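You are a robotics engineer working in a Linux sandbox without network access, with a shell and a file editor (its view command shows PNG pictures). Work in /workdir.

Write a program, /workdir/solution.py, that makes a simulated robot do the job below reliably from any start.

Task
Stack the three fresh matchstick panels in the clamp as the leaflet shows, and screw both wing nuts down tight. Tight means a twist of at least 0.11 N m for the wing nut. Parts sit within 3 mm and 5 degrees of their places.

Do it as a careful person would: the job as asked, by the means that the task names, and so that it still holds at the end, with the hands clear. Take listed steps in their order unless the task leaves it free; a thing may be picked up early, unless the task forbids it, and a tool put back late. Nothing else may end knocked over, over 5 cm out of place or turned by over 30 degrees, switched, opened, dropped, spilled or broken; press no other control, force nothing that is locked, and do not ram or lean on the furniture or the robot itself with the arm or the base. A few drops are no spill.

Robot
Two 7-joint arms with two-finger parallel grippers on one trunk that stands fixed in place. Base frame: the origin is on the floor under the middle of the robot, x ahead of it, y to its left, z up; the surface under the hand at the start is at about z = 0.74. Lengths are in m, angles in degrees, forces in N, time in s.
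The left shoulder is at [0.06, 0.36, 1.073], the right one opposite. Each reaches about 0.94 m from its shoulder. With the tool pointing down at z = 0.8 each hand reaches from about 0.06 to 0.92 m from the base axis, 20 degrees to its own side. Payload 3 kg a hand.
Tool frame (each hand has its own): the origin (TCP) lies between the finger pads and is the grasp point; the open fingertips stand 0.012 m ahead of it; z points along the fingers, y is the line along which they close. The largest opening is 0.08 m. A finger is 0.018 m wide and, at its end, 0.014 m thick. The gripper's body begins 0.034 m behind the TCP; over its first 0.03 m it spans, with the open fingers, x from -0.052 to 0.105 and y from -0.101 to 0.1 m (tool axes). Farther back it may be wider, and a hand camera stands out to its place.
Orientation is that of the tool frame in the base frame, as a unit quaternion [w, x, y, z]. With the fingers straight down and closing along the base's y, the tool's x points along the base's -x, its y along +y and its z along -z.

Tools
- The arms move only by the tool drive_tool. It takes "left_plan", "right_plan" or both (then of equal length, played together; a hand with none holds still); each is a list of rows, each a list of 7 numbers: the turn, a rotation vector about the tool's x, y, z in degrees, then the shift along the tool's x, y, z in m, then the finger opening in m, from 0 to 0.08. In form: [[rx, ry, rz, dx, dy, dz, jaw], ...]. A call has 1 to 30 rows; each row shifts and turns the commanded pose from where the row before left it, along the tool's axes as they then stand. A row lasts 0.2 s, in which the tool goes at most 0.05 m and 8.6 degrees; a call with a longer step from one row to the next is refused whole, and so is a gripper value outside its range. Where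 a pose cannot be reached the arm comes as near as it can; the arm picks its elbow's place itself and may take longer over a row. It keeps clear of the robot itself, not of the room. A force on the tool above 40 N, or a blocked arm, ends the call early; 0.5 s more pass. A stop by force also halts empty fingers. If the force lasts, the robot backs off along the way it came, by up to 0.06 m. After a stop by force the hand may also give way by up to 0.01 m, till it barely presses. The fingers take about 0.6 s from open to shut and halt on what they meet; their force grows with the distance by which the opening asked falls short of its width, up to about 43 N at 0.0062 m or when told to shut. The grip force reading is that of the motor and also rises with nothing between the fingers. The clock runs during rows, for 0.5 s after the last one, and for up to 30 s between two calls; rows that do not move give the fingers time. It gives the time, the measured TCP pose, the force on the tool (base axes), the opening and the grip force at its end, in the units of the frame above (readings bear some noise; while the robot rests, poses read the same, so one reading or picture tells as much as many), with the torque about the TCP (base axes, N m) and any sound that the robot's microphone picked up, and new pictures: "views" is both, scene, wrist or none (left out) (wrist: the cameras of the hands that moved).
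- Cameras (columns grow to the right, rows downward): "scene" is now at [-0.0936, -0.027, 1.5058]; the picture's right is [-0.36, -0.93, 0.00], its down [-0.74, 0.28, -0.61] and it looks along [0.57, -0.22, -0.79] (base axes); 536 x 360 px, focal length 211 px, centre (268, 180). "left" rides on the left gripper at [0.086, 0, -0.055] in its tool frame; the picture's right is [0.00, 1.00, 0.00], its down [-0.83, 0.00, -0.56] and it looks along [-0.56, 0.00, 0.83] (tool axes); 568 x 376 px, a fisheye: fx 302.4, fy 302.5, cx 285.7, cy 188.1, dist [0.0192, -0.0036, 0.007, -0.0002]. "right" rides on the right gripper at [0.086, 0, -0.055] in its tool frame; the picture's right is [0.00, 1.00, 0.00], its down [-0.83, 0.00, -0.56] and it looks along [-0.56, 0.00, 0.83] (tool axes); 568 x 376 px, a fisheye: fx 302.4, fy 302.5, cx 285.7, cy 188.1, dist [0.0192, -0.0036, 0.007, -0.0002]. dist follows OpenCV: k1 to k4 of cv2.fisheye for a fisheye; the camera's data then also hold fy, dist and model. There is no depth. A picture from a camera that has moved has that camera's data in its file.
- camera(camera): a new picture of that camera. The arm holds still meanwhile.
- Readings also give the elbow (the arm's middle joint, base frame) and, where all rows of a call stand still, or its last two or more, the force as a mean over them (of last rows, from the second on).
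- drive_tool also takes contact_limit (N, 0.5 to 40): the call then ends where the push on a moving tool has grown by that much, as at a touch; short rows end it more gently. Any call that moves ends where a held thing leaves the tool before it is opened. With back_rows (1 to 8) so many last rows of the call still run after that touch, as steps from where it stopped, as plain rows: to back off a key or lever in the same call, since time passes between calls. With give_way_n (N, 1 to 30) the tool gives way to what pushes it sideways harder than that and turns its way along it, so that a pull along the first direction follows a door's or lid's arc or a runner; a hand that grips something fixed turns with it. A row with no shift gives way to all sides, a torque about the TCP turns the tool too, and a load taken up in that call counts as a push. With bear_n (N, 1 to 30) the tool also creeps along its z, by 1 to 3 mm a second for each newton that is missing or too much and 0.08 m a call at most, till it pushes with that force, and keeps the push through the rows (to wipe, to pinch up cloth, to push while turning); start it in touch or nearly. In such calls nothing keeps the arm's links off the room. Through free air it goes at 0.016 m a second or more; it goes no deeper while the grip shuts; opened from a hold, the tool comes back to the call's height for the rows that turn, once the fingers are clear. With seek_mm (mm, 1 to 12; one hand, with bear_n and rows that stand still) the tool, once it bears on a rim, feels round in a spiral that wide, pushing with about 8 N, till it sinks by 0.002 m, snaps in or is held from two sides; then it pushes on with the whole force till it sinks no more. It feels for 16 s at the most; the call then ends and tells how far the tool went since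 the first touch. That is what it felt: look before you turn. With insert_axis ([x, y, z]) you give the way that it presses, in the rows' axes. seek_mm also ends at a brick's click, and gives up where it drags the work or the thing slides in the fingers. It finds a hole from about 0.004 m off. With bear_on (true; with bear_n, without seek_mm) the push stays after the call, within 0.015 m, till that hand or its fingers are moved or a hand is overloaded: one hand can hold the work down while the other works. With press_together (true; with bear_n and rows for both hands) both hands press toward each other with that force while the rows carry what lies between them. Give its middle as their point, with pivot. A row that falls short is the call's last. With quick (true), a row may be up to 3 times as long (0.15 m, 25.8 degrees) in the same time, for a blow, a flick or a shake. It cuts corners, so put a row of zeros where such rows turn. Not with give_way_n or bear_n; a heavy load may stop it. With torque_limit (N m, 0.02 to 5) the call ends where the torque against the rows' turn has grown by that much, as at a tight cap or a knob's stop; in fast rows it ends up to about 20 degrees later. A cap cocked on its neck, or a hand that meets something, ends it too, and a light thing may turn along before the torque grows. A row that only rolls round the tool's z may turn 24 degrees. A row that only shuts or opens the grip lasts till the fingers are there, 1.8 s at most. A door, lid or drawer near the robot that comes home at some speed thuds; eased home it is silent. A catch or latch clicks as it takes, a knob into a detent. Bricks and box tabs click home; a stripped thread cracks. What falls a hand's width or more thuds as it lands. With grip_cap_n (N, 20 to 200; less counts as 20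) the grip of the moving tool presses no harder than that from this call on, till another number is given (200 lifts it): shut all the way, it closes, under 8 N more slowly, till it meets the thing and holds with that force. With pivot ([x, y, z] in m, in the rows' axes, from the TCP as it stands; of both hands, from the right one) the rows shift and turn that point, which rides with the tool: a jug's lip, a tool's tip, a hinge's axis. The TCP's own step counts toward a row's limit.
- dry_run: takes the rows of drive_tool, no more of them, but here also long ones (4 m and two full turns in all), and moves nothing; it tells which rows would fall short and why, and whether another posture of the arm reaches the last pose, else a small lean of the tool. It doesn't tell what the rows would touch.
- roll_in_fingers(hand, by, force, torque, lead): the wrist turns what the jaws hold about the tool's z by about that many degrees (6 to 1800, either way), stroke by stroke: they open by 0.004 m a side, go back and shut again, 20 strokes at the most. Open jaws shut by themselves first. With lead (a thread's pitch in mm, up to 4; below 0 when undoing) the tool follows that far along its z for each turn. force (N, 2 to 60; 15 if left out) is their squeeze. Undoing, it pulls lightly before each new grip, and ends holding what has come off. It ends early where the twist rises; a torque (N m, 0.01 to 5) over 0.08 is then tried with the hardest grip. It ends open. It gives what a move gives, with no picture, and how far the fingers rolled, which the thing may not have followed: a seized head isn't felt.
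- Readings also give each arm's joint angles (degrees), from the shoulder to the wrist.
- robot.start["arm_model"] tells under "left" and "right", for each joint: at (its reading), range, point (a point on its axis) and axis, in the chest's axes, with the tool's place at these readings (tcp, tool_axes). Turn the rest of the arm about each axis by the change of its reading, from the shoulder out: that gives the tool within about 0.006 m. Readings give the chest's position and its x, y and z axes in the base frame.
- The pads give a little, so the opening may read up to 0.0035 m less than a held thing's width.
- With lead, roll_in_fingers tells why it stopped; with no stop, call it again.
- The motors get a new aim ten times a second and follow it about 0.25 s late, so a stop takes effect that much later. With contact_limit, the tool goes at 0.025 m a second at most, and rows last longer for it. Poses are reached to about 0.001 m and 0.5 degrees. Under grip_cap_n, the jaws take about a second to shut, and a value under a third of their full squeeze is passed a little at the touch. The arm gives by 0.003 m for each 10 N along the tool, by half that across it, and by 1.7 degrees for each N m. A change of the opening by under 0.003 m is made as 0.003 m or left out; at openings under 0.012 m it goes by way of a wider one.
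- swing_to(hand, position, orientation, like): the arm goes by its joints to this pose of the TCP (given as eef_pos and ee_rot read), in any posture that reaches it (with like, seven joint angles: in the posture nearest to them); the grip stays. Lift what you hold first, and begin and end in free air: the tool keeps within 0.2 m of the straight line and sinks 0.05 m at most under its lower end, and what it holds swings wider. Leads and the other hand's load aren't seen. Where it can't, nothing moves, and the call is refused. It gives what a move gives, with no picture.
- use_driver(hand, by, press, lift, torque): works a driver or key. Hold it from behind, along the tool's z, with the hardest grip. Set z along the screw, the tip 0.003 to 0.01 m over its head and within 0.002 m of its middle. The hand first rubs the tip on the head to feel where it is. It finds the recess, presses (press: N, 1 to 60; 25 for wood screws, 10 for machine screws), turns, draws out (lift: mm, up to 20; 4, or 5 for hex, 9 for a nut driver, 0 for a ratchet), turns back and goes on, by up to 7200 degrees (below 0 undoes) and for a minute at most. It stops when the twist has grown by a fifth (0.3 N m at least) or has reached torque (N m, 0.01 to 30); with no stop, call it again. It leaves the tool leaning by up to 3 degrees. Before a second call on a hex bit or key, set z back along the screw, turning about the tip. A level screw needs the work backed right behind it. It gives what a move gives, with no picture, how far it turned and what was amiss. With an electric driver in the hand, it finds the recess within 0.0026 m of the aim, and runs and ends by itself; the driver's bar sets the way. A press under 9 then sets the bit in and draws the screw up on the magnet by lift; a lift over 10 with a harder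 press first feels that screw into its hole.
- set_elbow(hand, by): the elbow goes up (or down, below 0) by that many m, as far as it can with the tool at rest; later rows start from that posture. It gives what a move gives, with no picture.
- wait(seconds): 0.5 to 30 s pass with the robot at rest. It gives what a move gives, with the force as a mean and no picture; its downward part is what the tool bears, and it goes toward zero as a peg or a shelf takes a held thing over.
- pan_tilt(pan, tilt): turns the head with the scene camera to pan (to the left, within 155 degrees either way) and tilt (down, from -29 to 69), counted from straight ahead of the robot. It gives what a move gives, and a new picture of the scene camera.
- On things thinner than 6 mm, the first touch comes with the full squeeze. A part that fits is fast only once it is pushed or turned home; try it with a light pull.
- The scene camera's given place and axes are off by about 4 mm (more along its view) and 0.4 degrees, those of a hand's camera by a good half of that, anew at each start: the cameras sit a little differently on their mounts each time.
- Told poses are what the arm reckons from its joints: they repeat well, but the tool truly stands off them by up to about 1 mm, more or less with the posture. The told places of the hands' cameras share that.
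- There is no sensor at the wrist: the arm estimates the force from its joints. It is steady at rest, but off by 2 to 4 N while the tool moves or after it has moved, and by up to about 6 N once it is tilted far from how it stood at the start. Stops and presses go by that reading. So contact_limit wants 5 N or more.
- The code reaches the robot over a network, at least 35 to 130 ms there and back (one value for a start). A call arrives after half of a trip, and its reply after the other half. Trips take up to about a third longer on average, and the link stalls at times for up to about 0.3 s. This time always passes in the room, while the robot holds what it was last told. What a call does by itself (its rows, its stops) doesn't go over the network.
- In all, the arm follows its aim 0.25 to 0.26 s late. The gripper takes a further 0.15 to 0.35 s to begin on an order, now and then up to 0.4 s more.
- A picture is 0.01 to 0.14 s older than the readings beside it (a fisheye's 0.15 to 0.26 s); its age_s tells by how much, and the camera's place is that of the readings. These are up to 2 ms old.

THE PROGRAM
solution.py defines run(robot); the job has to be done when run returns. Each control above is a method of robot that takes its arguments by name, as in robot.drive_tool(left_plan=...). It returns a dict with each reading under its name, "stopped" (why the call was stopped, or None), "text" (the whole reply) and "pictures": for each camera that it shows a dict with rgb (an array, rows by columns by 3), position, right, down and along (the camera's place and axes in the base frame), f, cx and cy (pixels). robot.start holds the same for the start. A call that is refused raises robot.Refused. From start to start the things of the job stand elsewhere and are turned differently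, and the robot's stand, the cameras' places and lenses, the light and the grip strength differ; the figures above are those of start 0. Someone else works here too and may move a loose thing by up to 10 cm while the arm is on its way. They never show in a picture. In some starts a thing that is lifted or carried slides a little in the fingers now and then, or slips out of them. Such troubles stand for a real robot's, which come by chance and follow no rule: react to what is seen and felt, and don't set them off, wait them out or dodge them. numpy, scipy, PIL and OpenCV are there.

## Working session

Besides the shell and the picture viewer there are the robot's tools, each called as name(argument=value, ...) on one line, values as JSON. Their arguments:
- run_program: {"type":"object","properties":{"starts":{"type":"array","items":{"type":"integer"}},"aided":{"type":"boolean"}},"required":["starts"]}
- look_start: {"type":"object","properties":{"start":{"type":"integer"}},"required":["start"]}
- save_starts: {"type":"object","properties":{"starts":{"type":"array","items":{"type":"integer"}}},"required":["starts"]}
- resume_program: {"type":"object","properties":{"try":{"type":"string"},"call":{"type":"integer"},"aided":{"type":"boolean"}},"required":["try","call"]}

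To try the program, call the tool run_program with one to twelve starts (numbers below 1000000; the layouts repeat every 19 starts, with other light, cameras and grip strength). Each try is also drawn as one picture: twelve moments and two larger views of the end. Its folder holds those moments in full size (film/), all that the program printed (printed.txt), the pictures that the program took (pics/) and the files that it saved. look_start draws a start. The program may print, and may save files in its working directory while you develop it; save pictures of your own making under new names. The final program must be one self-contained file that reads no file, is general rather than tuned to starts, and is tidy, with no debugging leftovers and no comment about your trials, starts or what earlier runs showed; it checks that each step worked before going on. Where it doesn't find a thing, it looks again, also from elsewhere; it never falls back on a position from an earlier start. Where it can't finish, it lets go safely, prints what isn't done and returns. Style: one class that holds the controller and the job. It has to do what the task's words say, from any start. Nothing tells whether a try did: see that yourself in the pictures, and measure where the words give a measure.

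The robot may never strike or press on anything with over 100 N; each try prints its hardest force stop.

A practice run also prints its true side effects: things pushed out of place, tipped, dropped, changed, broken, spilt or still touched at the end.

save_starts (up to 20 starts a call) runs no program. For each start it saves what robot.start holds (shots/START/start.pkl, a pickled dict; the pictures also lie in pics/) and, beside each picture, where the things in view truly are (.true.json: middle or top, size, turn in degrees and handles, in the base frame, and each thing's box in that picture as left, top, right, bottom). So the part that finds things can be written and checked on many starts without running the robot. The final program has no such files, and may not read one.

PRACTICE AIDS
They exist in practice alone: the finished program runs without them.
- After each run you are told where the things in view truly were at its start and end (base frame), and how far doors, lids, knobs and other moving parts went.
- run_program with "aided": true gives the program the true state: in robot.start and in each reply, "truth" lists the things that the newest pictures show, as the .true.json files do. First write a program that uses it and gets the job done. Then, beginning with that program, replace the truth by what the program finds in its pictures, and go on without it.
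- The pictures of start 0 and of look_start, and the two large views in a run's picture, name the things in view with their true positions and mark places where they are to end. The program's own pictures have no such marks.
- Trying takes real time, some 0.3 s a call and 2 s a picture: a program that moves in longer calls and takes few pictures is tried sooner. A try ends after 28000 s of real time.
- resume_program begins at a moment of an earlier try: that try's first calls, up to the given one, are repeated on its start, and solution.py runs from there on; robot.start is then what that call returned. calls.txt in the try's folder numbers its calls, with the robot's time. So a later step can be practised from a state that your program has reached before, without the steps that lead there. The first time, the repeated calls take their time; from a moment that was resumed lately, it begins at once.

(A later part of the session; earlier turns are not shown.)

```bash
cd /workdir && cat src/60_grip.py
```

```text
    # ---------------------------------------------------------------- picking up and putting down

    def handles(self, thing):
        """Where a part can be gripped: the tool's axes at the middle of the grip, in the part's frame.

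        depth is how far the fingertips go below that middle, play how much higher they may stay.
        """
        def handle(cost, at, spin, width, depth, play, roll=0):
            pose = self.pose(x=roll) @ self.pose(z=spin) @ self.pose(at) @ DOWN
            return SimpleNamespace(cost=cost, pose=pose, width=width, depth=depth, play=play)

        length, width, height = SIZE[thing.kind]
        if thing.kind in SLABS:
            ways = [(0, width, height / 2 - 0.0015, height - 0.0045, 0)] * int(abs(thing.pose[2, 1]) < 0.77)
            ways += [(0.009, height, 0.003, 0.008, -90 * np.sign(thing.pose[2, 1]))] * int(abs(thing.pose[2, 1]) > 0.57)
            return [handle(abs(off - 0.012) / 0.012, (-off, 0, up), spin, *way)
                    for off in (0.012, 0.006, 0.022, -0.01, -0.03, 0.04, -0.05, 0.055, -0.07, 0.07)
                    for up, *way in ways for spin in (0, 180) if abs(off) < length / 2 - 0.01]
        if thing.kind == "collar":
            return [handle(0, (0, 0, 0), spin, width, 0.003, 0.004) for spin in range(0, 360, 15)]
        return ([handle(abs(off) / 15, (0, 0, -0.005), spin + off, width, 0.003, 0.004)
                 for spin in (0, 180) for off in (0, -15, 15)]
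                + [handle(1, (0, 0, 0.0065), spin, length, 0.006, 0.006) for spin in (90, 270)])

    def approaches(self, thing, handle):
        """Tool poses that close on a handle, square to it or not, with their costs and how they are pitched to it."""
        frame, slab = thing.pose @ handle.pose, thing.kind in SLABS
        x, y, z = frame[:3, 1]
        heading, slope = np.degrees(np.arctan2(-x, y)), np.degrees(np.arcsin(z))
        upright = np.linalg.inv(self.pose(x=slope, z=heading)) @ frame @ DOWN
        own = np.degrees(np.arctan2(upright[0, 2], upright[2, 2]))
        leans = {own, own / 2, 0} if slab else {own, 0, -15, 15, -25, 25, 40}
        rolls = {slope, 0, -10, 10} | ({-20, 20, -30, 30} if thing.askew else set())
        for lean, roll, aside in itertools.product(leans, rolls, (0,) if slab else (0, -0.004, 0.004)):
            if abs(slope) > 32 + 30 * slab or abs(roll) > 20 + 15 * slab or abs(slope - roll) > 42 or abs(lean) > 45:
                continue
            tool = self.pose(frame[:3, 3], x=roll, z=heading) @ self.pose((aside, 0, 0), y=lean) @ DOWN
            if lean == own and roll == slope:
                tool = tool @ self.pose((0, 0, handle.depth - TIP))
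            else:
                tool = tool @ self.pose((0.006 * np.clip(-lean / 20, -1, 1), 0, -TIP))
                tool[2, 3] -= handle.depth + handle.width / 2 * max(abs(z) - np.sin(np.radians(abs(roll))), 0)
            pitch = (lean - own + 180) % 360 - 180
            cost = (handle.cost + abs(roll - slope) / 8 + abs(roll) / 20 + abs(lean) / 20 + abs(aside) / 0.002
                    + min(abs(pitch), 45) / 10 + max(pitch - 85, -pitch - 55, 0) / 5)
            body = self.apply(np.linalg.inv(thing.pose) @ tool, self.body)
            if not (slab and (np.abs(body) < np.array(SIZE[thing.kind]) / 2 + 0.004).all(axis=1).any()):
                yield tool, cost, pitch

    def grips(self, thing, things):
        """The ways to grip a loose part that keep the hand clear of some other things, with their costs."""
        maps = [self.relief(margin, things) for margin in (0.002, 0.006, 0.012)]
        for handle in self.handles(thing):
            for (tool, cost, pitch), spare in itertools.product(self.approaches(thing, handle), (0.022, 0.01)):
                opening = handle.width + spare
                rise = max(0.0005 - self.room(maps[0], tool, opening), 0)
                if rise <= handle.play:
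                    pose = self.moved(tool, (0, 0, rise))
                    cramped = (spare < 0.02) + sum(self.room(wide, pose, opening) < 0 for wide in maps[1:])
                    yield SimpleNamespace(cost=cost + rise / 0.004 + 1.5 * cramped, pose=pose, opening=opening,
                                          handle=handle, pitch=pitch)

    def in_fingers(self, hand, thing, grip, tool):
        """How a part comes to sit in the fingers, which centre it, and square it unless they span a slab's width."""
        frame = np.linalg.inv(tool) @ thing.pose @ grip.handle.pose
        if thing.kind in ROUND or grip.handle.width < SIZE[thing.kind][1]:
            frame = self.pose(frame[:3, 3], y=-grip.pitch)
        pose = self.moved(frame, (0, -frame[1, 3], 0)) @ np.linalg.inv(grip.handle.pose)
        return SimpleNamespace(kind=thing.kind, hand=hand, pose=pose, width=grip.handle.width, askew=thing.askew)

    def hand_for(self, thing):
        return "left" if thing.pose[1, 3] > 0.5 * self.bed.pose[1, 3] + 0.03 else "right"

    def choose_grip(self, thing, hand):
        """The best hand and grip for a part; one that also serves to put it on the stack is much preferred."""
        options = []
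        heights = self.relief(0.002, self.stack)
        for grip in self.grips(thing, [other for other in self.stack + self.loose if other is not thing]):
            for user in SIDE:
                if self.in_reach(user, grip.pose):
                    cost = grip.cost + (user != hand) + abs(self.twist(user, grip.pose)) / 200
                    options.append([cost + self.chance.uniform(0, 0.7 * self.setbacks), user, grip])
        options.sort(key=lambda option: option[0])
        for option in options[:80]:
            _, user, grip = option
            place = self.place_for(self.in_fingers(user, thing, grip, grip.pose), heights)
            option[0] -= 6 + min(place.room, 0) / 0.003 if place else 0
        for _, user, grip in sorted(options, key=lambda option: option[0])[:12]:
            if self.can_reach(user, grip.pose):
                return user, grip
        self.shove(thing)
        raise InterruptedError(f"there was no room to grip the {thing.kind}")

    def grip_cost(self, thing, things):
        """The cost of the best grip on a part that lies among some things, 30 at the most."""
        return min([30] + [grip.cost for grip in self.grips(thing, things) for hand in SIDE
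                           if self.in_reach(hand, grip.pose)])

    def pusher(self, thing, frame, shifts, maps):
        """The hand and the pose from which the shut fingers can push a part along a frame's x; None if they can't."""
        points = self.apply(np.linalg.inv(frame) @ thing.pose, self.models[thing.kind].points)
        x, _, z = points[np.abs(points[:, 1]) < 0.014].T
        back, top = x.min(), z[x < x.min() + 0.012].max()
        for aside, lean, spin in itertools.product((0, -0.006, 0.006, -0.012, 0.012), (0, -15, 15, -30, 30), range(4)):
            tool = frame @ self.pose((back - 0.022, aside, top - 0.003), y=lean, z=90 * spin) @ DOWN
            tool = tool @ self.pose((0, 0, -TIP))
            room = min(self.room(maps[0], tool, 0), *[self.room(maps[1], self.moved(tool, by), 0) for by in shifts])
            for hand in SIDE if room > 0.0005 else ():
                if self.in_reach(hand, tool) and self.in_reach(hand, self.moved(tool, shifts[-1])):
                    return hand, self.moved(tool, (0, 0, -np.clip(room - 0.002, 0, 0.007)))
        return None

    def shove(self, thing):
        """Push a part that can't be gripped away from what it lies against, to where it can."""
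        others = [other for other in self.stack + self.loose if other is not thing]
        flat, maps = self.relief(0, others), (self.relief(0.003), self.relief(0.002, others))
        points, strokes = self.apply(thing.pose, self.models[thing.kind].points), []
        along = self.yaw((thing if thing.kind in SLABS else self.bed).pose)
        for heading, length in itertools.product(along + np.arange(0, 360, 30), (0.04, 0.07, 0.1, 0.14)):
            frame = self.pose(thing.pose[:3, 3], z=heading)
            shifts = np.arange(0, length + 0.001, 0.01)[:, None] * frame[:3, 0]
            blocked = [np.sum(self.above(flat, points + shift) < -0.003) for shift in shifts]
            end = self.thing(thing.kind, self.moved(thing.pose, shifts[-1]), thing.askew)
            cost = (max(blocked) - blocked[0]) / 3 + 20 * length + self.chance.uniform(0, self.setbacks)
            start = cost < 20 and self.on_work_area(end.pose[:3, 3], -0.01) and self.pusher(thing, frame, shifts, maps)
            if start:
                strokes.append((cost + self.grip_cost(end, others), *start, shifts[-1]))
        for _, hand, tool, shift in sorted(strokes, key=lambda stroke: stroke[0])[:8]:
            if self.can_reach(hand, tool):
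                self.set_jaw(hand, 0, grip_cap_n=GRIP[0])
                self.travel(hand, tool)
                if self.lower(hand, tool) < 0.003:
                    self.play(hand, self.rows(hand, [self.moved(tool, shift)], 0.005), contact_limit=10)
                    self.play(hand, self.rows(hand, [self.moved(self.tool(hand), -0.1 * shift)]))
                return

    def pick(self, thing):
        """Look at a part, grip it and lift it."""
        hand, kind = self.hand_for(thing), thing.kind
        self.examine(hand, thing)
        hand, grip = self.choose_grip(thing, hand)
        self.set_jaw(hand, grip.opening)
        self.travel(hand, self.moved(grip.pose, (0, 0, 0.05)))
        view = self.look(hand)
        if not thing.askew and self.in_sight(view, thing.pose[None, :3, 3], self.hiders(self.stack, 0.008))[0]:
            pose, share = self.fit(kind, thing.pose, [view], (0.003, 0.003, 0, 0, 0, 3),
                                   hiders=self.hiders([self.bed, *self.stack]))
            self.expect(share > 0.25 and np.linalg.norm((pose - thing.pose)[:3, 3]) < 0.004, f"the {kind} has moved")
        self.expect(self.lower(hand, grip.pose) < 0.004, f"the hand met something on its way to the {kind}")
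        held = self.in_fingers(hand, thing, grip, self.tool(hand))
        self.set_jaw(hand, 0, grip_cap_n=GRIP[kind in SLABS])
        error = self.width(hand) - held.width
        self.expect(self.width(hand) > EMPTY if thing.askew else -0.005 < error < 0.003, f"the fingers missed the {kind}")
        self.loose = [other for other in self.loose if other is not thing]
        self.held = held
        self.rise(hand, 0.02)

    def free_spots(self, held):
        """Tool poses that lay a held part on the board or on risers, as upright as can be and easy to take again.

        A slab that is held on its edge is leaned over, so that it falls flat.
        """
        slab = held.kind in SLABS
        x, y, z = held.pose[:3, 2]
        roll = 30 * (np.sign(y * z) or 1) * (slab and abs(y) > 0.7)
        pitch = np.degrees(np.arctan(held.pose[2, 0] / held.pose[0, 0]) if slab else np.arctan2(x, -z))
        near, wide, flat = self.relief(0.004), self.relief(0.02 + 0.02 * bool(roll)), self.relief(0)
        points = self.models[held.kind].points
        spots = self.apply(self.board, self.box(np.arange(-0.38, 0.39, 0.02), np.arange(-0.12, 0.13, 0.02), [0]))
        local = np.abs(self.apply(np.linalg.inv(self.bed.pose), spots))
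        spots = spots[np.hypot((local[:, 0] - STUD_X).clip(0), local[:, 1]) > 0.13]
        away = np.linalg.norm(spots - self.tool(held.hand)[:3, 3], axis=1)
        spots = spots[np.argsort(away + self.chance.uniform(0, 0.1 * self.setbacks, len(spots)))]
        places = list(itertools.product(spots, (0, 90, 270, 180) if slab else range(0, 360, 30)))
        if slab and abs(y) < 0.25:
            risers = [thing.pose[:3, 3] for thing in self.scenery if thing.kind == "risers"]
            places[:0] = itertools.product(risers, (0, 180))
        for share in (1, 0.8, 0.5):
            lean = self.pose(x=roll) @ self.pose(y=share * np.clip(pitch, -30, 60)) @ DOWN
            for spot, turn in places:
                tool = self.pose(z=turn + self.yaw(self.bed.pose) - self.yaw(lean @ held.pose)) @ lean
                part = self.apply(tool @ held.pose, points)
                shift = spot - (*part.mean(axis=0)[:2], part[:, 2].min())
                tool, floor = self.moved(tool, shift), (part + shift) * (1, 1, 0) + spot * (0, 0, 1)
                if self.above(wide, floor).min() < -0.001 or self.above(flat, floor).max() > spot[2] - MAT + 0.001:
                    continue
                drop = max(0.001 - self.room(near, tool, held.width + 0.014), 0)
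                if drop < 0.008 and self.in_reach(held.hand, tool):
                    pose = self.pose(spot + (0, 0, SIZE[held.kind][2] / 2), z=self.yaw(tool @ held.pose))
                    yield self.moved(tool, (0, 0, drop or -0.002)), self.thing(held.kind, pose)

    def serves(self, thing):
        """Whether there is an easy grip on a part that takes it straight to the stack."""
        heights = self.relief(0.002, self.stack)
        return any(self.in_reach(hand, self.moved(grip.pose, (0.015, 0, 0)))
                   and self.place_for(self.in_fingers(hand, thing, grip, grip.pose), heights)
                   for grip in self.grips(thing, self.stack + self.loose) if grip.cost < 2 for hand in SIDE)

    def put_down(self):
        """Lay the held part on a free spot of the board, setting it upright if it lay on its side."""
        held, hand = self.held, self.held.hand
        spots = list(itertools.islice(self.free_spots(held), 100))
        for tool, thing in itertools.chain((spot for spot in spots if self.serves(spot[1])), spots):
            if self.can_reach(hand, tool):
                self.travel(hand, tool)
                self.lower(hand, tool)
                self.release(0.014)
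                return self.loose.append(thing)
        raise RuntimeError(f"there is no room to put the {held.kind} down")

    def release(self, spare=0.011):
        hand, width, self.held = self.held.hand, self.held.width, None
        self.set_jaw(hand, width + spare)
        self.rise(hand, 0.03)
```

```bash
cd /workdir && cat src/70_job.py; cat dev/inj.py dev/inject.json; cat dev/sn.sh
```

```text
    # ---------------------------------------------------------------- stacking

    def seats(self, kind):
        """Where a part of a kind belongs next: its pose on the stack, or on each stud that lacks one."""
        below = ORDER[:max(ORDER.index(kind), len(self.stack) if kind in SLABS else 0)]
        level = sum(SIZE[other][2] / (2 if other == "collar" else 1) for other in below) + SIZE[kind][2] / 2
        if kind in SLABS:
            return [self.bed.pose @ self.pose((0, 0, level), z=turn) for turn in ((0,) if kind == "panel" else (0, 180))]
        seats = [self.bed.pose @ self.pose((side * STUD_X, 0, level)) for side in (-1, 1)]
        return [seat for seat in seats if all(np.linalg.norm((thing.pose - seat)[:3, 3]) > 0.006 for thing in self.stack)]

    def place_for(self, held, heights):
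        """How a held part goes on the stack: its seat, the tool's pose and the hand's room. None if it doesn't."""
        if held.kind == "nut" and held.width > SIZE["nut"][1]:
            return None
        pose = held.pose
        if held.kind in ROUND:
            if self.tilt(DOWN @ pose) > 12:
                return None
            pose = DOWN @ self.pose((DOWN @ pose)[:3, 3], z=self.yaw(DOWN @ pose))
        for seat in sorted(self.seats(held.kind), key=lambda seat: SIDE[held.hand] * seat[1, 3]):
            if held.kind in ROUND:
                turn = 90 * (held.kind == "nut") - self.twist(held.hand, seat @ np.linalg.inv(pose))
                seat = self.moved(seat, turn=(0, 0, turn))
            tool = seat @ np.linalg.inv(pose)
            if self.tilt(tool @ DOWN) < 20 and self.in_reach(held.hand, tool):
                room = self.room(heights, tool, held.width + 0.011)
                if room > -0.008:
                    return SimpleNamespace(seat=seat, tool=tool, room=room)
        return None

    def put_on(self):
        """Put the held part on the stack, feeling for the studs, and let go of it."""
        held, hand = self.held, self.held.hand
        nudges = [(0, 0, 0), (0, 0, 0), (1.2, 0, 0), (-1.2, 0, 0), (0, 1.2, 0), (0, -1.2, 0), (0, 0, 0.7), (0, 0, -0.7),
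                  (1.2, 1.2, 0), (-1.2, -1.2, 0), (-1.2, 1.2, 0), (1.2, -1.2, 0)]
        for attempt, (x, y, turn) in enumerate(nudges if held.kind in SLABS else [(0, 0, 0)] * 2):
            if attempt in (0, 1, 6):
                self.view_bed()
                place = self.place_for(held, self.relief(0.002, self.stack))
                self.expect(place, f"the {held.kind} sits badly in the fingers")
            level = place.tool[2, 3]
            climb = BED + STUD_TOP - place.seat[2, 3] + SIZE[held.kind][2] / 2
            entry = self.moved(place.tool, (x / 1000, y / 1000, climb + 0.004), (0, 0, turn))
            if attempt in (0, 1, 6):
                self.travel(hand, entry)
                self.expect(self.lower(hand, entry) < 0.003, "something lies on the studs")
            self.settle(hand, entry, 0.0005 if held.kind in SLABS else 0.002)
            self.sink(hand, level - min(place.room, 0.003))
            if held.kind in ROUND and self.tool(hand)[2, 3] > level + 0.008:
                self.play(hand, [[0] * 6] * 3, bear_n=5, seek_mm=5)
            short = self.tool(hand)[2, 3] - level
            if held.kind == "nut" and 0.003 < climb - short < 0.011:
                self.held, centred = None, self.moved(held.pose, (0, -held.pose[1, 3], 0))
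                return self.note_on_stud(hand, self.tool(hand) @ centred, place.seat)
            if held.kind != "nut" and short + min(place.room, 0) < 0.003 and self.lies_level():
                self.release()
                self.stack.append(self.thing(held.kind, place.seat))
                return None
            self.sink(hand, entry[2, 3])
        raise InterruptedError(f"the {held.kind} didn't go down on the stack")

    def lies_level(self):
        """Whether the held part came down level, and didn't catch and tip in the fingers."""
        view = self.look(self.held.hand)
        pose, share = self.fit_held(view)
        return share < 0.4 or self.tilt(pose) < (4 if self.held.kind in SLABS else 15)

    # ---------------------------------------------------------------- screwing

    def grip_nut(self, nut):
        """Grip a nut on its stud by the hub, with the wrist wound back for half a turn."""
        hand = nut.hand
        grip = nut.pose @ self.pose((0, 0, 0.005)) @ DOWN
        twist = TWIST_RANGE - (TWIST_RANGE - self.twist(hand, grip)) % 180
        grip = self.twisted(hand, grip, twist)
        self.set_jaw(hand, 0.056)
        if np.linalg.norm((self.tool(hand) - grip)[:3, 3]) < 0.015:
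            self.play(hand, self.rows(hand, [self.twisted(hand, grip, self.twist(hand, self.tool(hand)))]))
            turn = twist - self.twist(hand, self.tool(hand))
            self.play(hand, [[0, 0, -turn / 9, 0, 0, 0]] * 9)
        else:
            self.travel(hand, grip)
            self.expect(self.lower(hand, grip) < 0.003, "the hand met something on its way to a nut")
        self.settle(hand, grip, 0.002)
        self.set_jaw(hand, 0, grip_cap_n=GRIP[0])
        self.expect(0.014 < self.width(hand) < 0.022, "the nut isn't between the fingers")

    def note_on_stud(self, hand, pose, seat):
        """Note that a nut sits on its stud and wants tightening."""
        nut = self.thing("nut", self.pose(pose[:3, 3], z=self.yaw(pose)))
        nut.hand, nut.level, nut.rounds = hand, seat[2, 3] - 0.0015, 0
        self.stack.append(nut)
        self.slack.append(nut)

    def find_on_stud(self, nut):
        """Measure a nut on its stud again; if it isn't there, it counts as loose."""
        place = nut.pose[:3, 3]
        pose = self.orient("nut", place, self.look_over(nut.hand, place), self.hiders([self.bed, self.stack[5]]))
        if pose is None or np.linalg.norm(pose[:2, 3] - place[:2]) > 0.006:
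            self.stack, self.slack = ([other for other in things if other is not nut] for things in (self.stack, self.slack))
            raise InterruptedError("a nut has come off its stud")
        nut.pose = self.pose((*place[:2], max(pose[2, 3], nut.level)), z=self.yaw(pose))

    def tighten(self, nut):
        """Turn a nut down by half turns till it is tight. While it is high up, it is pressed to start the thread.

        A nut eases off while the other one is slack, so they are tried in turn till one of them hardly moves.
        """
        hand, turned = nut.hand, 0.0
        if self.setbacks or nut.rounds:
            self.find_on_stud(nut)
        for stroke in range(20):
            self.grip_nut(nut)
            start = self.twist(hand, self.tool(hand))
            count = int(min(start + TWIST_RANGE - 15, 180) / 12)
            fall = min(nut.pose[2, 3] - nut.level, LEAD / 30 * count)
            if stroke < 2 and nut.pose[2, 3] > nut.level + 0.004:
                self.play(hand, [[0, 0, 12, 0, 0, 0]] * count, bear_n=6)
                tight = False
            else:
                ran = self.play(hand, [[0, 0, 12, 0, 0, fall / count]] * count, torque_limit=0.35)
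                tight = not ran and self.resists(hand)
            turn = self.twist(hand, self.tool(hand)) - start + WING_PLAY * tight
            nut.pose, turned = self.moved(nut.pose, (0, 0, -fall), (0, 0, turn)), turned - turn
            if tight:
                self.set_jaw(hand, 0.056)
                self.rise(hand, 0.03)
                self.expect(nut.pose[2, 3] < nut.level + 0.003, "a nut binds before it is down")
                nut.rounds += 1
                again = turned > 25 and nut.rounds < 4
                self.slack = [other for other in self.stack if again and other.kind == "nut" and other is not nut]
                return
        raise InterruptedError("a nut doesn't come tight")

    def resists(self, hand):
        """Turn the gripped nut on a little, and tell whether it bears the full twist."""
        for _ in range(5):
            self.play(hand, [[0, 0, 3, 0, 0, 0]])
            if self.state[hand + "_torque"][2] > TIGHT:
                self.play(hand, [[0] * 6] * 3)
                if self.state[hand + "_torque"][2] > TIGHT:
                    return True
        return False

    # ---------------------------------------------------------------- the job

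    def claim(self):
        """Count the next part as stacked if it has fallen into its place."""
        for thing in [thing for thing in self.loose if thing.kind in ORDER[len(self.stack):][:1]]:
            pose = thing.pose
            for seat in self.seats(thing.kind):
                (*aside, over), turn = self.gap(seat, pose)
                square = np.linalg.norm(turn) < 4 if thing.kind in SLABS else self.tilt(pose) < 15
                if np.hypot(*aside) < 0.004 and square and (abs(over) < 0.003 or thing.kind == "nut"):
                    self.loose = [other for other in self.loose if other is not thing]
                    if thing.kind == "nut":
                        return self.note_on_stud(self.hand_for(thing), pose, seat)
                    return self.stack.append(self.thing(thing.kind, seat))
        return None

    def in_the_way(self, thing):
        """Whether a part lies on the bed, or where it couldn't be gripped beside the full stack."""
        if self.over_bed(thing.pose) or thing.kind in ("panel", "caul") or len(self.stack) > ORDER.index("beam"):
            return self.over_bed(thing.pose)
        full = [self.thing("beam", self.seats("beam")[0]), *[self.thing("nut", seat) for seat in self.seats("nut")]]
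        others = full + [other for other in self.loose if other is not thing and other.kind in ROUND]
        return self.grip_cost(thing, others) >= 7

    def make_room(self):
        """Look over the table, lay slabs flat that are askew, and move parts away that are in the way."""
        for _ in range(3):
            self.survey()
            self.claim()
            askew = [thing for thing in self.loose if thing.askew]
            if not askew:
                break
            self.pick(max(askew, key=lambda thing: thing.pose[2, 3]))
            self.put_down()
        for thing in list(self.loose):
            if self.in_the_way(thing):
                self.pick(thing)
                self.put_down()

    def add(self, kind):
        """Bring the next part of the stack, regripping it on the board where its first grip doesn't serve."""
        for _ in range(5):
            things = [thing for thing in self.loose if thing.kind == kind]
            self.expect(things, f"no {kind} was found")
            self.pick(things[-1])
            if self.place_for(self.held, self.relief(0.002, self.stack)):
                return self.put_on()
            self.put_down()
        raise InterruptedError(f"the {kind} doesn't come to lie well")

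    def advance(self):
        if self.slack:
            self.tighten(self.slack[-1])
        elif len(self.stack) < len(ORDER):
            self.add(ORDER[len(self.stack)])

    def left_to_do(self):
        return ["tightening a nut"] * len(self.slack) + [f"putting on a {kind}" for kind in ORDER[len(self.stack):]]

    def let_go(self):
        """Put down what is still held, open both hands and lift them off the work."""
        if self.held:
            self.state = self.robot.wait(seconds=1)
            self.held.width = self.width(self.held.hand)
            if self.held.width > EMPTY:
                self.put_down()
            self.held = None
        for hand in SIDE:
            if self.tool(hand)[2, 3] < 0.93:
                if self.width(hand) > EMPTY:
                    self.set_jaw(hand, self.width(hand) + 0.01)
                self.rise(hand, 0.95 - self.tool(hand)[2, 3])

    def insist(self):
        """Do the next step; after a setback, let go, look over the table again and try once more."""
        for self.setbacks in range(10):
            try:
                if self.setbacks:
                    self.let_go()
                if self.setbacks or not self.bed:
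                    self.make_room()
                return self.advance()
            except (InterruptedError, self.robot.Refused) as trouble:
                print(f"Setback: {trouble}.")
        raise RuntimeError("too many setbacks")

    def run(self):
        try:
            while self.left_to_do():
                self.insist()
            print("The stack is clamped and both wing nuts are tight.")
        except RuntimeError as trouble:
            print(f"Stopped: {trouble}. Not done: {', '.join(self.left_to_do())}.")
        for step, *arguments in ((self.let_go,), (self.park, "left"), (self.park, "right")):
            try:
                step(*arguments)
            except (InterruptedError, RuntimeError, self.robot.Refused) as trouble:
                print(f"While clearing the hands: {trouble}.")


def run(robot):
    ClampJob(robot).run()

# ======== drops on purpose, to practise the recovery
import os as _os, json as _js
_Base=Dev
class Dev(_Base):
    def setup(s):
        cfg=_js.load(open('/workdir/dev/inject.json')); s.cfg=cfg; s.rng=np.random.default_rng()
        try:
            n=int(open('/workdir/dev/inject.n').read())
        except Exception: n=0
        open('/workdir/dev/inject.n','w').write(str(n+1))
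        s.stages=list(cfg['stages'][n%len(cfg['stages'])]); s.armed=None; s.say('stages',s.stages)
    def put_on(s):
        k=len(s.stack)
        if k in s.stages:
            s.stages.remove(k); s.armed=[int(s.rng.choice(s.cfg['legs'])),s.rng.uniform(0,1)]
        try: return super().put_on()
        finally: s.armed=None
    def drop(s,hand,rows):
        kind=s.held.kind; w=s.held.width; p=(np.linalg.inv(s.bed.pose)@s.tool(hand)@s.held.pose)[:3,3]*1e3
        s.held=None; s.armed=None; s.jaw[hand]=w+0.012; s.play(hand,rows+[[0]*6]); s.dropped=kind
        s.say('DROP',kind,'at bed frame',p); raise InterruptedError('dropped on purpose')
    def travel(s,hand,goal):
        if s.held and getattr(s,'armed',None):
            if s.armed[0]==0:
                s.park(OTHER[hand]); rows=s.rows(hand,s.route(hand,goal),0.02); k=int(s.armed[1]*(len(rows)-1))
                s.play(hand,rows[:k]); s.drop(hand,rows[k:k+2])
            s.armed[0]-=1
        super().travel(hand,goal)
    def sink(s,hand,level):
        if s.held and getattr(s,'armed',None) and s.armed[0]==0:
            z=s.tool(hand)[2,3]; super().sink(hand,z+(level-z)*s.armed[1]); s.drop(hand,[])
        if s.held and getattr(s,'armed',None): s.armed[0]-=1
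        return super().sink(hand,level)
    def take_stock(s,views):
        super().take_stock(views)
        k=getattr(s,'dropped',None)
        if k:
            T=[t for t in s.robot.truth if _N.get(t['name'])==k and not any(np.linalg.norm(x.pose[:3,3]-t['centre'])<0.004 for x in s.stack)]
            loc=[(s.apply(np.linalg.inv(s.bed.pose),t['centre'])*1e3,t['tilt'],t['yaw'],min([np.linalg.norm(x.pose[:3,3]-t['centre'])*1e3 for x in s.loose if x.kind==k],default=999)) for t in T]
            s.say('LANDED',k,['%s t%s y%s e%.0f'%(np.round(a).astype(int).tolist(),b,c,e) for a,b,c,e in loc if abs(a[0])<170 and abs(a[1])<130 or e>5])
_run=run
def run(robot):
    t=_t.time(); j=Dev(_Robot(robot)); j.setup()
    try: j.run()
    except Exception: print(_tb.format_exc())
    print('calls',j.robot.n,'pics',j.robot.pics,'real %.0f'%(_t.time()-t))
{"legs":[1,1,1,2,2,2,2,3,4],"stages":[[0,1,2,3,4,5,6,7,8,9]]}
#!/bin/bash
# the notes on drops and recovery
for d in "$@"; do echo "## $d"; grep -E "DROP|LANDED|FAIL|shove|claimed|put down|grip|examined|==|short|level False" $d/notes.txt | sed -E 's/ at bed frame//; s/ real [0-9]+//; s/putting on a //; s/ +/ /g; s/truetilt/tt/' | cut -c1-150; done
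```

```bash
cd /workdir && cat dev/wrap.py; cat dev/ed.py; cat dev/sum.sh; ls dev runs
```

```text
# ======== development wrapper
import time as _t, pickle as _p, traceback as _tb
np.set_printoptions(suppress=True,linewidth=200,precision=1)
_N={'fresh panel':'panel','caul':'caul','clamp beam':'beam','collar':'collar','wing nut':'nut','clamp bed':'bed','clamp kit leaflet':'leaflet','clamp kit board':'board'}
class _Robot:
    def __init__(s,r): s.r=r; s.start=r.start; s.Refused=r.Refused; s.n=0; s.truth=[]; s.log=open('log.txt','w'); s.notes=open('notes.txt','w'); s.t0=_t.time(); s.pics=0
    def __getattr__(s,name):
        def call(**k):
            out=getattr(s.r,name)(**k); s.n+=1
            if name=='camera': s.pics+=1
            if out.get('truth') is not None: s.truth=out['truth']
            h=next((h for h in SIDE if h+'_plan' in k),None)
            if name=='drive_tool':
                print(s.n,h[0],len(k[h+'_plan']),{a:b for a,b in k.items() if 'plan' not in a},out[h+'_eef_pos'],'F',out[h+'_wrist_force'],'T',out[h+'_torque'],'w',out[h+'_gripper_width'],'j',np.round(out[h+'_joint angles']).astype(int)[[0,1,2,6]],out['clock'],out['stopped'] or '',[l for l in out['text'].split('\n') if 'sound' in l or 'heard' in l or 'micro' in l] or '',file=s.log,flush=True)
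            elif name in('swing_to','set_elbow'): print(s.n,name,k['hand'],out[k['hand']+'_joint angles'],out[k['hand']+'_elbow'],out['clock'],out['stopped'],file=s.log,flush=True)
            else: print(s.n,name,out['text'][:150].replace('\n',' ') if name=='dry_run' else s.pics,file=s.log,flush=True)
            return out
        return call
class Dev(ClampJob):
    def say(s,*a): print('[%d]'%s.robot.n,*a,file=s.robot.notes,flush=True); print('   >>',*a,file=s.robot.log,flush=True)
    def expect(s,c,t):
        if not c: s.say('FAIL',t,'share %.2f'%getattr(s,'share',0))
        super().expect(c,t)
    def err(s,kind,pose):
        T=[t for t in s.robot.truth if _N.get(t['name'])==kind]
        d='%s (%.0f %.0f %.0f) y%.1f t%.0f'%(kind,*(pose[:3,3]*1e3),s.yaw(pose),s.tilt(pose))
        if not T: return d
        t=min(T,key=lambda t:np.linalg.norm(pose[:2,3]-t['centre'][:2]))
        return d+' err %s y%.1f truetilt %s'%((pose[:3,3]-t['centre'])*1e3,(s.yaw(pose)-t['yaw']+90)%180-90,t['tilt'])
    def look(s,hand):
        v=super().look(hand); v.n=s.robot.n
        _p.dump(dict(hand=hand,pic=v.lens,tool=v.tool,jaw=s.width(hand),mount=s.mount,truth=s.robot.truth,held=s.held,bed=s.bed,stack=s.stack,loose=s.loose,scenery=s.scenery),open('v%04d.pkl'%v.n,'wb')); return v
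    def take_stock(s,views):
        super().take_stock(views); s.say('stock',', '.join('%s(%.0f %.0f %.0f y%.0f t%.0f)'%(t.kind[:3]+'*'*t.askew,*(t.pose[:3,3]*1e3),s.yaw(t.pose),s.tilt(t.pose)) for t in s.loose))
    def examine(s,hand,thing):
        super().examine(hand,thing); s.say('examined',hand[0],s.err(thing.kind,thing.pose),'score %.2f'%s.score)
    def measure(s,*a):
        r=super().measure(*a); s.score=r[1]; print('      measure',a[0],a[1][:3,3]*1e3,'%.2f'%r[1],None if r[0] is None else r[0][:3,3]*1e3,file=s.robot.log); return r
    def fit(s,kind,*a,**k):
        r=super().fit(kind,*a,**k); s.share=r[1]; s.top=max(getattr(s,'top',0),r[1]); return r
    def choose_grip(s,thing,hand):
        h,g=super().choose_grip(thing,hand); s.say('grip',h[0],'cost %.1f w%.0f open%.0f pitch%.0f lean%.0f twist%.0f z%.1f'%(g.cost,g.handle.width*1e3,g.opening*1e3,g.pitch,s.tilt(g.pose@DOWN),s.twist(h,g.pose),g.pose[2,3]*1e3)); return h,g
    def lower(s,hand,goal,**k):
        print('      lower; last share %.2f'%s.share,file=s.robot.log); return super().lower(hand,goal,**k)
    def measure_held(s,view):
        p=s.held.pose; s.top=0
        try: super().measure_held(view)
        finally:
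            a=s.gap(p,s.held.pose); s.note=getattr(s,'note','')+' held %s %s %.2f'%(a[0]*1e3,np.round(a[1]).astype(int),s.top)
            T=[t for t in s.robot.truth if _N.get(t['name'])==s.held.kind and t['centre'][2]>0.85]
            if T: s.note+=' e%s'%(((view.tool@s.held.pose)[:3,3]-T[0]['centre'])@view.tool[:3,:3]*1e3)
    def view_bed(s):
        s.note=''; p=s.bed.pose
        try: super().view_bed()
        finally: a=s.gap(p,s.bed.pose); s.say(s.note,'bed',a[0]*1e3,'%.2f'%a[1][2],'%.2f'%s.share)
    def sink(s,hand,level,*a,**k):
        r=super().sink(hand,level,*a,**k)
        if r>0.005: s.say('sink short %.1f at %.1f'%(r*1e3,s.tool(hand)[2,3]*1e3))
        return r
    def put_down(s):
        super().put_down(); s.say('put down',s.err(s.loose[-1].kind,s.loose[-1].pose))
    def resists(s,hand):
        n=s.robot.n; r=super().resists(hand); s.say('resists',r,s.robot.n-n,'steps z %.1f w %.1f'%(s.tool(hand)[2,3]*1e3,s.width(hand)*1e3),s.state[hand+'_torque'][2]); return r
    def find_on_stud(s,nut):
        super().find_on_stud(nut); s.say('on stud',s.err('nut',nut.pose))
    def fit_held(s,view):
        r=super().fit_held(view); s.last=r; return r
    def lies_level(s):
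        r=super().lies_level(); s.say('level',r,'tilt %.1f share %.2f'%(s.tilt(s.last[0]),s.last[1]),s.err(s.held.kind,s.last[0])); return r
    def shove(s,thing):
        s.say('shove',s.err(thing.kind,thing.pose)); super().shove(thing); s.say('shoved',[(h,s.tool(h)[:3,3]*1e3) for h in SIDE if s.tool(h)[2,3]<0.9])
    def claim(s):
        n=len(s.stack); super().claim()
        if len(s.stack)>n: s.say('claimed',s.err(s.stack[-1].kind,s.stack[-1].pose))
    def insist(s):
        s.say('==',s.left_to_do()[0],'t',s.state['clock'],'real %.0f'%(_t.time()-s.robot.t0)); 
        _p.dump({k:v for k,v in s.__dict__.items() if k in('mount','gain','jaw','board','leaflet','bed','scenery','loose','stack','slack','surveys')},open('state%04d.pkl'%s.robot.n,'wb'))
        return super().insist()
def run(robot):
    t=_t.time(); j=Dev(_Robot(robot))
    try: j.run()
    except Exception: print(_tb.format_exc())
    print('calls',j.robot.n,'pics',j.robot.pics,'real %.0f'%(_t.time()-t))
def sub(f,a,b,n=1):
    f='/workdir/'+f; s=open(f).read(); assert s.count(a)>=1,(f,a); open(f,'w').write(s.replace(a,b) if n==0 else s.replace(a,b,n))
#!/bin/bash
# compact summary of the notes of some runs
for d in "$@"; do echo "## $d"; grep -E "FAIL|put down|sink short|resists|on stud|level False|check" $d/notes.txt | sed -E 's/ err \[.*truetilt/ tt/; s/ steps z/ z/; s/sink short/ss/' | cut -c1-110 | tr '\n' ';' ; echo; grep -E "stopped" $d/log.txt | grep -vE "changed by as m|torque grew|sank and bears" | cut -c1-330; done
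dev:
a.png
a.txt
b.png
b.txt
base.py
c.png
cam.py
col.pkl
col.py
dv.py
e1.py
e10.py
e11.py
e12.py
e13.py
e2.py
e20.py
e21.py
e22.py
e23.py
e24.py
e3.py
e4.py
e5.py
e6.py
e7.py
e8.py
e9.py
ed.py
h.py
inj.py
inject.json
inject.n
list.py
m1.png
m2.png
main.py
mk.sh
mki.sh
mont.py
sn.py
sn.sh
sum.sh
t1.py
t10.py
t12.py
t13.py
t14.py
t15.py
t16.py
t17.py
t18.py
t19.py
t2.py
t20.py
t21.py
t22.py
t23.py
t24.py
t25.py
t3.py
t30.py
t31.py
t32.py
t33.py
t34.py
t35.py
t36.py
t37.py
t4.py
t5.py
t6.py
t7.py
t8.py
t9.py
wrap.py

runs:
002_start1
003_start0
004_start0
005_start0
006_start0
007_start0
008_start0
009_start0
010_start0
011_start0
012_start0
014_start0
014_start1
014_start10
014_start11
014_start2
014_start3
014_start4
014_start5
014_start6
014_start7
014_start8
014_start9
015_start1
015_start12
015_start13
015_start14
015_start15
015_start16
015_start17
015_start2
015_start3
015_start4
015_start7
015_start8
016_start0
017_start0
018_start0
019_start0
020_start0
021_start0
022_start0
023_start3
024_start3
025_start3
025_start4
026_start3
027_start0
027_start1
027_start4
027_start9
028_start0
029_start0
030_start0
031_start18
031_start2
031_start5
031_start6
031_start7
031_start9
032_start10
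032_start11
032_start12
032_start13
032_start14
032_start15
032_start16
032_start17
032_start8
033_start0
033_start1
033_start10
033_start11
033_start14
033_start2
033_start3
033_start4
033_start6
033_start7
033_start8
033_start9
034_start0
034_start2
034_start5
034_start8
```

```bash
cd /workdir/runs && ../dev/sn.sh 034_start0 | head -120
```

```text
## 034_start0
[0] == panel t 0.0
[40] examined r nut (345 -172 748) y-91.6 t125 err [-0.3 -0.5 -0.3] y-1.6 tt 125 score 0.73
[41] grip r cost 14.3 w40 open62 pitch125 lean0 twist-80 z752.5
[52] put down nut (404 -169 762) y30.3 t0 err [-7.1 11.7 2.5] y-7.7 tt 125
[58] examined l panel (613 65 766) y-89.7 t0 err [-1.4 0.4 -0.2] y0.3 tt 0 score 0.80
[59] grip l cost 0.5 w42 open64 pitch0 lean0 twist-17 z775.5
[70] FAIL the panel sits badly in the fingers share 0.83
[74] sink short 7.8 at 778.8
[76] put down panel (613 66 766) y-89.9 t0 err [-1. -1.4 -0.2] y-0.9 tt 0
[109] examined r nut (411 -180 760) y38.1 t126 err [-0. 1.3 0. ] y0.1 tt 125 score 0.89
[110] grip r cost 18.1 w40 open62 pitch126 lean1 twist57 z768.0
[121] put down nut (404 -89 762) y30.1 t0 err [-7.3 11.7 2.5] y3.1 tt 125
[127] examined l panel (523 65 766) y-89.8 t0 err [-0.8 0.1 -0.2] y0.2 tt 0 score 0.88
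[128] grip l cost 0.5 w42 open64 pitch0 lean0 twist-13 z775.5
[145] == caul t 323.4
[152] examined r caul (444 -409 767) y90.1 t0 err [0.2 0.8 0. ] y0.1 tt 0 score 0.84
[153] grip r cost 0.0 w42 open64 pitch0 lean0 twist54 z775.5
[168] DROP caul [-0.1 -0.4 32. ]
[198] LANDED caul ['[2, -1, 12] t0 y-90.0 e1']
[198] claimed caul (540 -169 782) y-90.4 t0 err [1. 1.6 0.4] y-0.4 tt 0
[202] examined r nut (411 -101 760) y26.6 t125 err [-0.5 0.3 -0.1] y-0.4 tt 125 score 0.81
[203] grip r cost 14.5 w40 open62 pitch125 lean2 twist36 z765.9
[215] put down nut (404 -89 762) y29.6 t0 err [-7.3 11.7 2.5] y3.6 tt 125
[221] examined l panel (433 65 766) y-90.0 t0 err [-1. 0.3 -0.2] y0.0 tt 0 score 0.74
[222] grip l cost 0.0 w42 open64 pitch0 lean0 twist-8 z775.5
[233] DROP panel [-29.2 13.9 125. ]
[261] LANDED panel ['[-24, 102, -14] t0 y-75.0 e0']
[265] examined r nut (410 -100 760) y25.8 t125 err [-0.8 0.5 -0.1] y-0.2 tt 125 score 0.85
[266] grip r cost 14.3 w40 open62 pitch125 lean1 twist35 z765.0
[278] put down nut (404 -89 762) y-0.4 t0 err [-1.3 13.7 2.5] y-5.4 tt 125
[283] examined r panel (642 -145 756) y-74.6 t0 err [-0.1 0.8 -0.2] y0.4 tt 0 score 0.83
[283] shove panel (642 -145 756) y-74.6 t0 err [-0.1 0.8 -0.2] y0.4 tt 0
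[291] shoved [('left', array([628.2, -94.3, 767.3]))]
[317] LANDED panel ['[7, 110, -14] t0 y-74.0 e0']
[321] examined r nut (404 -103 760) y4.8 t125 err [-0.6 0.3 -0.4] y-0.2 tt 125 score 0.91
[322] grip r cost 19.3 w40 open62 pitch125 lean1 twist13 z764.8
[334] put down nut (404 -129 762) y59.6 t0 err [-9.2 5.7 2.5] y-2.4 tt 125
[341] examined l panel (612 67 766) y-89.1 t0 err [-1.6 0.4 -0.2] y-0.1 tt 0 score 0.84
[342] grip l cost 0.5 w42 open64 pitch0 lean0 twist-17 z775.5
[357] sink short 37.7 at 834.4
[367] sink short 6.3 at 802.6
[374] sink short 6.7 at 803.0
[378] sink short 6.2 at 802.5
[387] sink short 6.3 at 802.6
[390] sink short 6.2 at 802.5
[401] == caul t 890.6
[408] examined r caul (535 -409 767) y90.1 t0 err [0.6 1. 0. ] y0.1 tt 0 score 0.88
[409] grip r cost 0.8 w42 open64 pitch0 lean0 twist-132 z775.5
[421] DROP caul [ 17.4 69.6 125.8]
[451] LANDED caul ['[13, 79, -4] t18 y90.0 e1']
[455] examined r nut (413 -134 760) y-116.4 t126 err [-0.3 0.6 0. ] y1.6 tt 125 score 0.78
[456] grip r cost 14.4 w40 open62 pitch126 lean0 twist77 z764.5
[469] put down nut (404 -129 762) y-149.6 t0 err [-7.2 12.7 2.5] y4.4 tt 125
[474] FAIL the collar isn't where it was share 0.21
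[502] LANDED caul ['[13, 79, -4] t18 y90.0 e1']
[506] examined r nut (411 -141 760) y26.1 t125 err [-0.5 0.7 -0.3] y0.1 tt 125 score 0.87
[506] shove nut (411 -141 760) y26.1 t125 err [-0.5 0.7 -0.3] y0.1 tt 125
[515] shoved [('left', array([ 411.1, -142.5, 772.1]))]
[541] LANDED caul ['[13, 79, -4] t18 y90.0 e0']
[545] examined r caul (617 -181 766) y90.2 t18 err [0.1 0.5 0.1] y0.2 tt 18 score 0.22
[545] shove caul (617 -181 766) y90.2 t18 err [0.1 0.5 0.1] y0.2 tt 18
[555] shoved [('left', array([ 616.1, -161.4, 781.3]))]
[581] LANDED caul ['[91, 79, -9] t5 y90.0 e3']
[585] examined r caul (618 -260 762) y-89.5 t3 err [-0.2 0.4 1.1] y0.5 tt 5 score 0.53
[586] grip r cost 7.9 w42 open52 pitch1 lean10 twist38 z771.3
[597] put down caul (535 -409 767) y-89.6 t0 err [-1.3 -1.1 0. ] y1.4 tt 0
[624] LANDED caul []
[628] examined r nut (408 -120 761) y14.6 t89 err [-0.6 1. 1. ] y0.6 tt 90 score 0.87
[628] shove nut (408 -120 761) y14.6 t89 err [-0.6 1. 1. ] y0.6 tt 90
[637] shoved [('left', array([408.5, -93.6, 775.8]))]
[663] LANDED caul []
[667] examined r nut (413 -71 761) y0.8 t90 err [-0.8 0.3 1. ] y0.8 tt 90 score 0.91
[668] grip r cost 11.7 w40 open62 pitch90 lean0 twist7 z764.5
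[680] put down nut (404 -49 762) y30.4 t0 err [ 3.6 -5.3 0.5] y-22.6 tt 0
[685] examined r caul (536 -407 767) y89.0 t0 err [0.1 0.6 0. ] y-0.0 tt 0 score 0.86
[686] grip r cost 0.8 w42 open64 pitch0 lean0 twist-133 z775.5
[710] == panel t 1662.2
[715] examined r panel (653 -176 756) y-72.7 t0 err [ 0. 2. -0.2] y0.3 tt 0 score 0.76
[715] shove panel (653 -176 756) y-72.7 t0 err [ 0. 2. -0.2] y0.3 tt 0
[721] shoved [('right', array([ 668.2, -226.9, 766.8]))]
[749] LANDED caul []
[753] examined r panel (643 -146 756) y-72.6 t0 err [ 0.7 0.6 -0.2] y0.4 tt 0 score 0.82
[753] shove panel (643 -146 756) y-72.6 t0 err [ 0.7 0.6 -0.2] y0.4 tt 0
[761] shoved [('left', array([659.3, -99.4, 766.1]))]
[787] LANDED caul []
[791] examined r panel (637 -151 756) y-69.9 t0 err [ 0.2 1.1 -0.2] y0.1 tt 0 score 0.74
[791] shove panel (637 -151 756) y-69.9 t0 err [ 0.2 1.1 -0.2] y0.1 tt 0
[799] shoved [('left', array([624.6, -99.4, 767.1]))]
[825] LANDED caul []
[829] examined r panel (648 -179 756) y-70.0 t0 err [ 0.1 1.6 -0.2] y-0.0 tt 0 score 0.70
[829] shove panel (648 -179 756) y-70.0 t0 err [ 0.1 1.6 -0.2] y-0.0 tt 0
[835] shoved [('right', array([ 665.8, -228.9, 766.9]))]
[863] LANDED caul []
[867] examined r panel (637 -148 756) y-70.2 t0 err [ 0.1 0.6 -0.2] y-0.2 tt 0 score 0.77
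[867] shove panel (637 -148 756) y-70.2 t0 err [ 0.1 0.6 -0.2] y-0.2 tt 0
[875] shoved [('left', array([625.7, -97.4, 767.5]))]
[901] LANDED caul []
[905] examined r panel (647 -179 756) y-70.5 t0 err [-0.2 1.3 -0.2] y-0.5 tt 0 score 0.72
[905] shove panel (647 -179 756) y-70.5 t0 err [-0.2 1.3 -0.2] y-0.5 tt 0
[911] shoved [('right', array([ 669.5, -225.1, 766.7]))]
[939] LANDED caul []
[943] examined r panel (636 -147 756) y-70.4 t0 err [-0.1 0.5 -0.2] y0.6 tt 0 score 0.71
[943] shove panel (636 -147 756) y-70.4 t0 err [-0.1 0.5 -0.2] y0.6 tt 0
[952] shoved [('left', array([624.3, -95.6, 766. ]))]
[978] LANDED caul []
[982] examined r panel (647 -177 756) y-70.7 t0 err [-0.4 0.7 -0.2] y0.3 tt 0 score 0.74
[982] shove panel (647 -177 756) y-70.7 t0 err [-0.4 0.7 -0.2] y0.3 tt 0
[988] shoved [('right', array([ 669.6, -225.1, 765.5]))]
[1016] LANDED caul []
[1020] examined r panel (636 -146 756) y-70.7 t0 err [ 0.1 1. -0.2] y0.3 tt 0 score 0.77
[1020] shove panel (636 -146 756) y-70.7 t0 err [ 0.1 1. -0.2] y0.3 tt 0
[1028] shoved [('left', array([624. , -93.4, 765.5]))]
[1054] LANDED caul []
[1058] examined r panel (646 -175 756) y-70.8 t0 err [ 0.4 1.7 -0.2] y0.2 tt 0 score 0.71
[1058] shove panel (646 -175 756) y-70.8 t0 err [ 0.4 1.7 -0.2] y0.2 tt 0
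[1064] shoved [('right', array([ 669.6, -222.8, 766.5]))]
```

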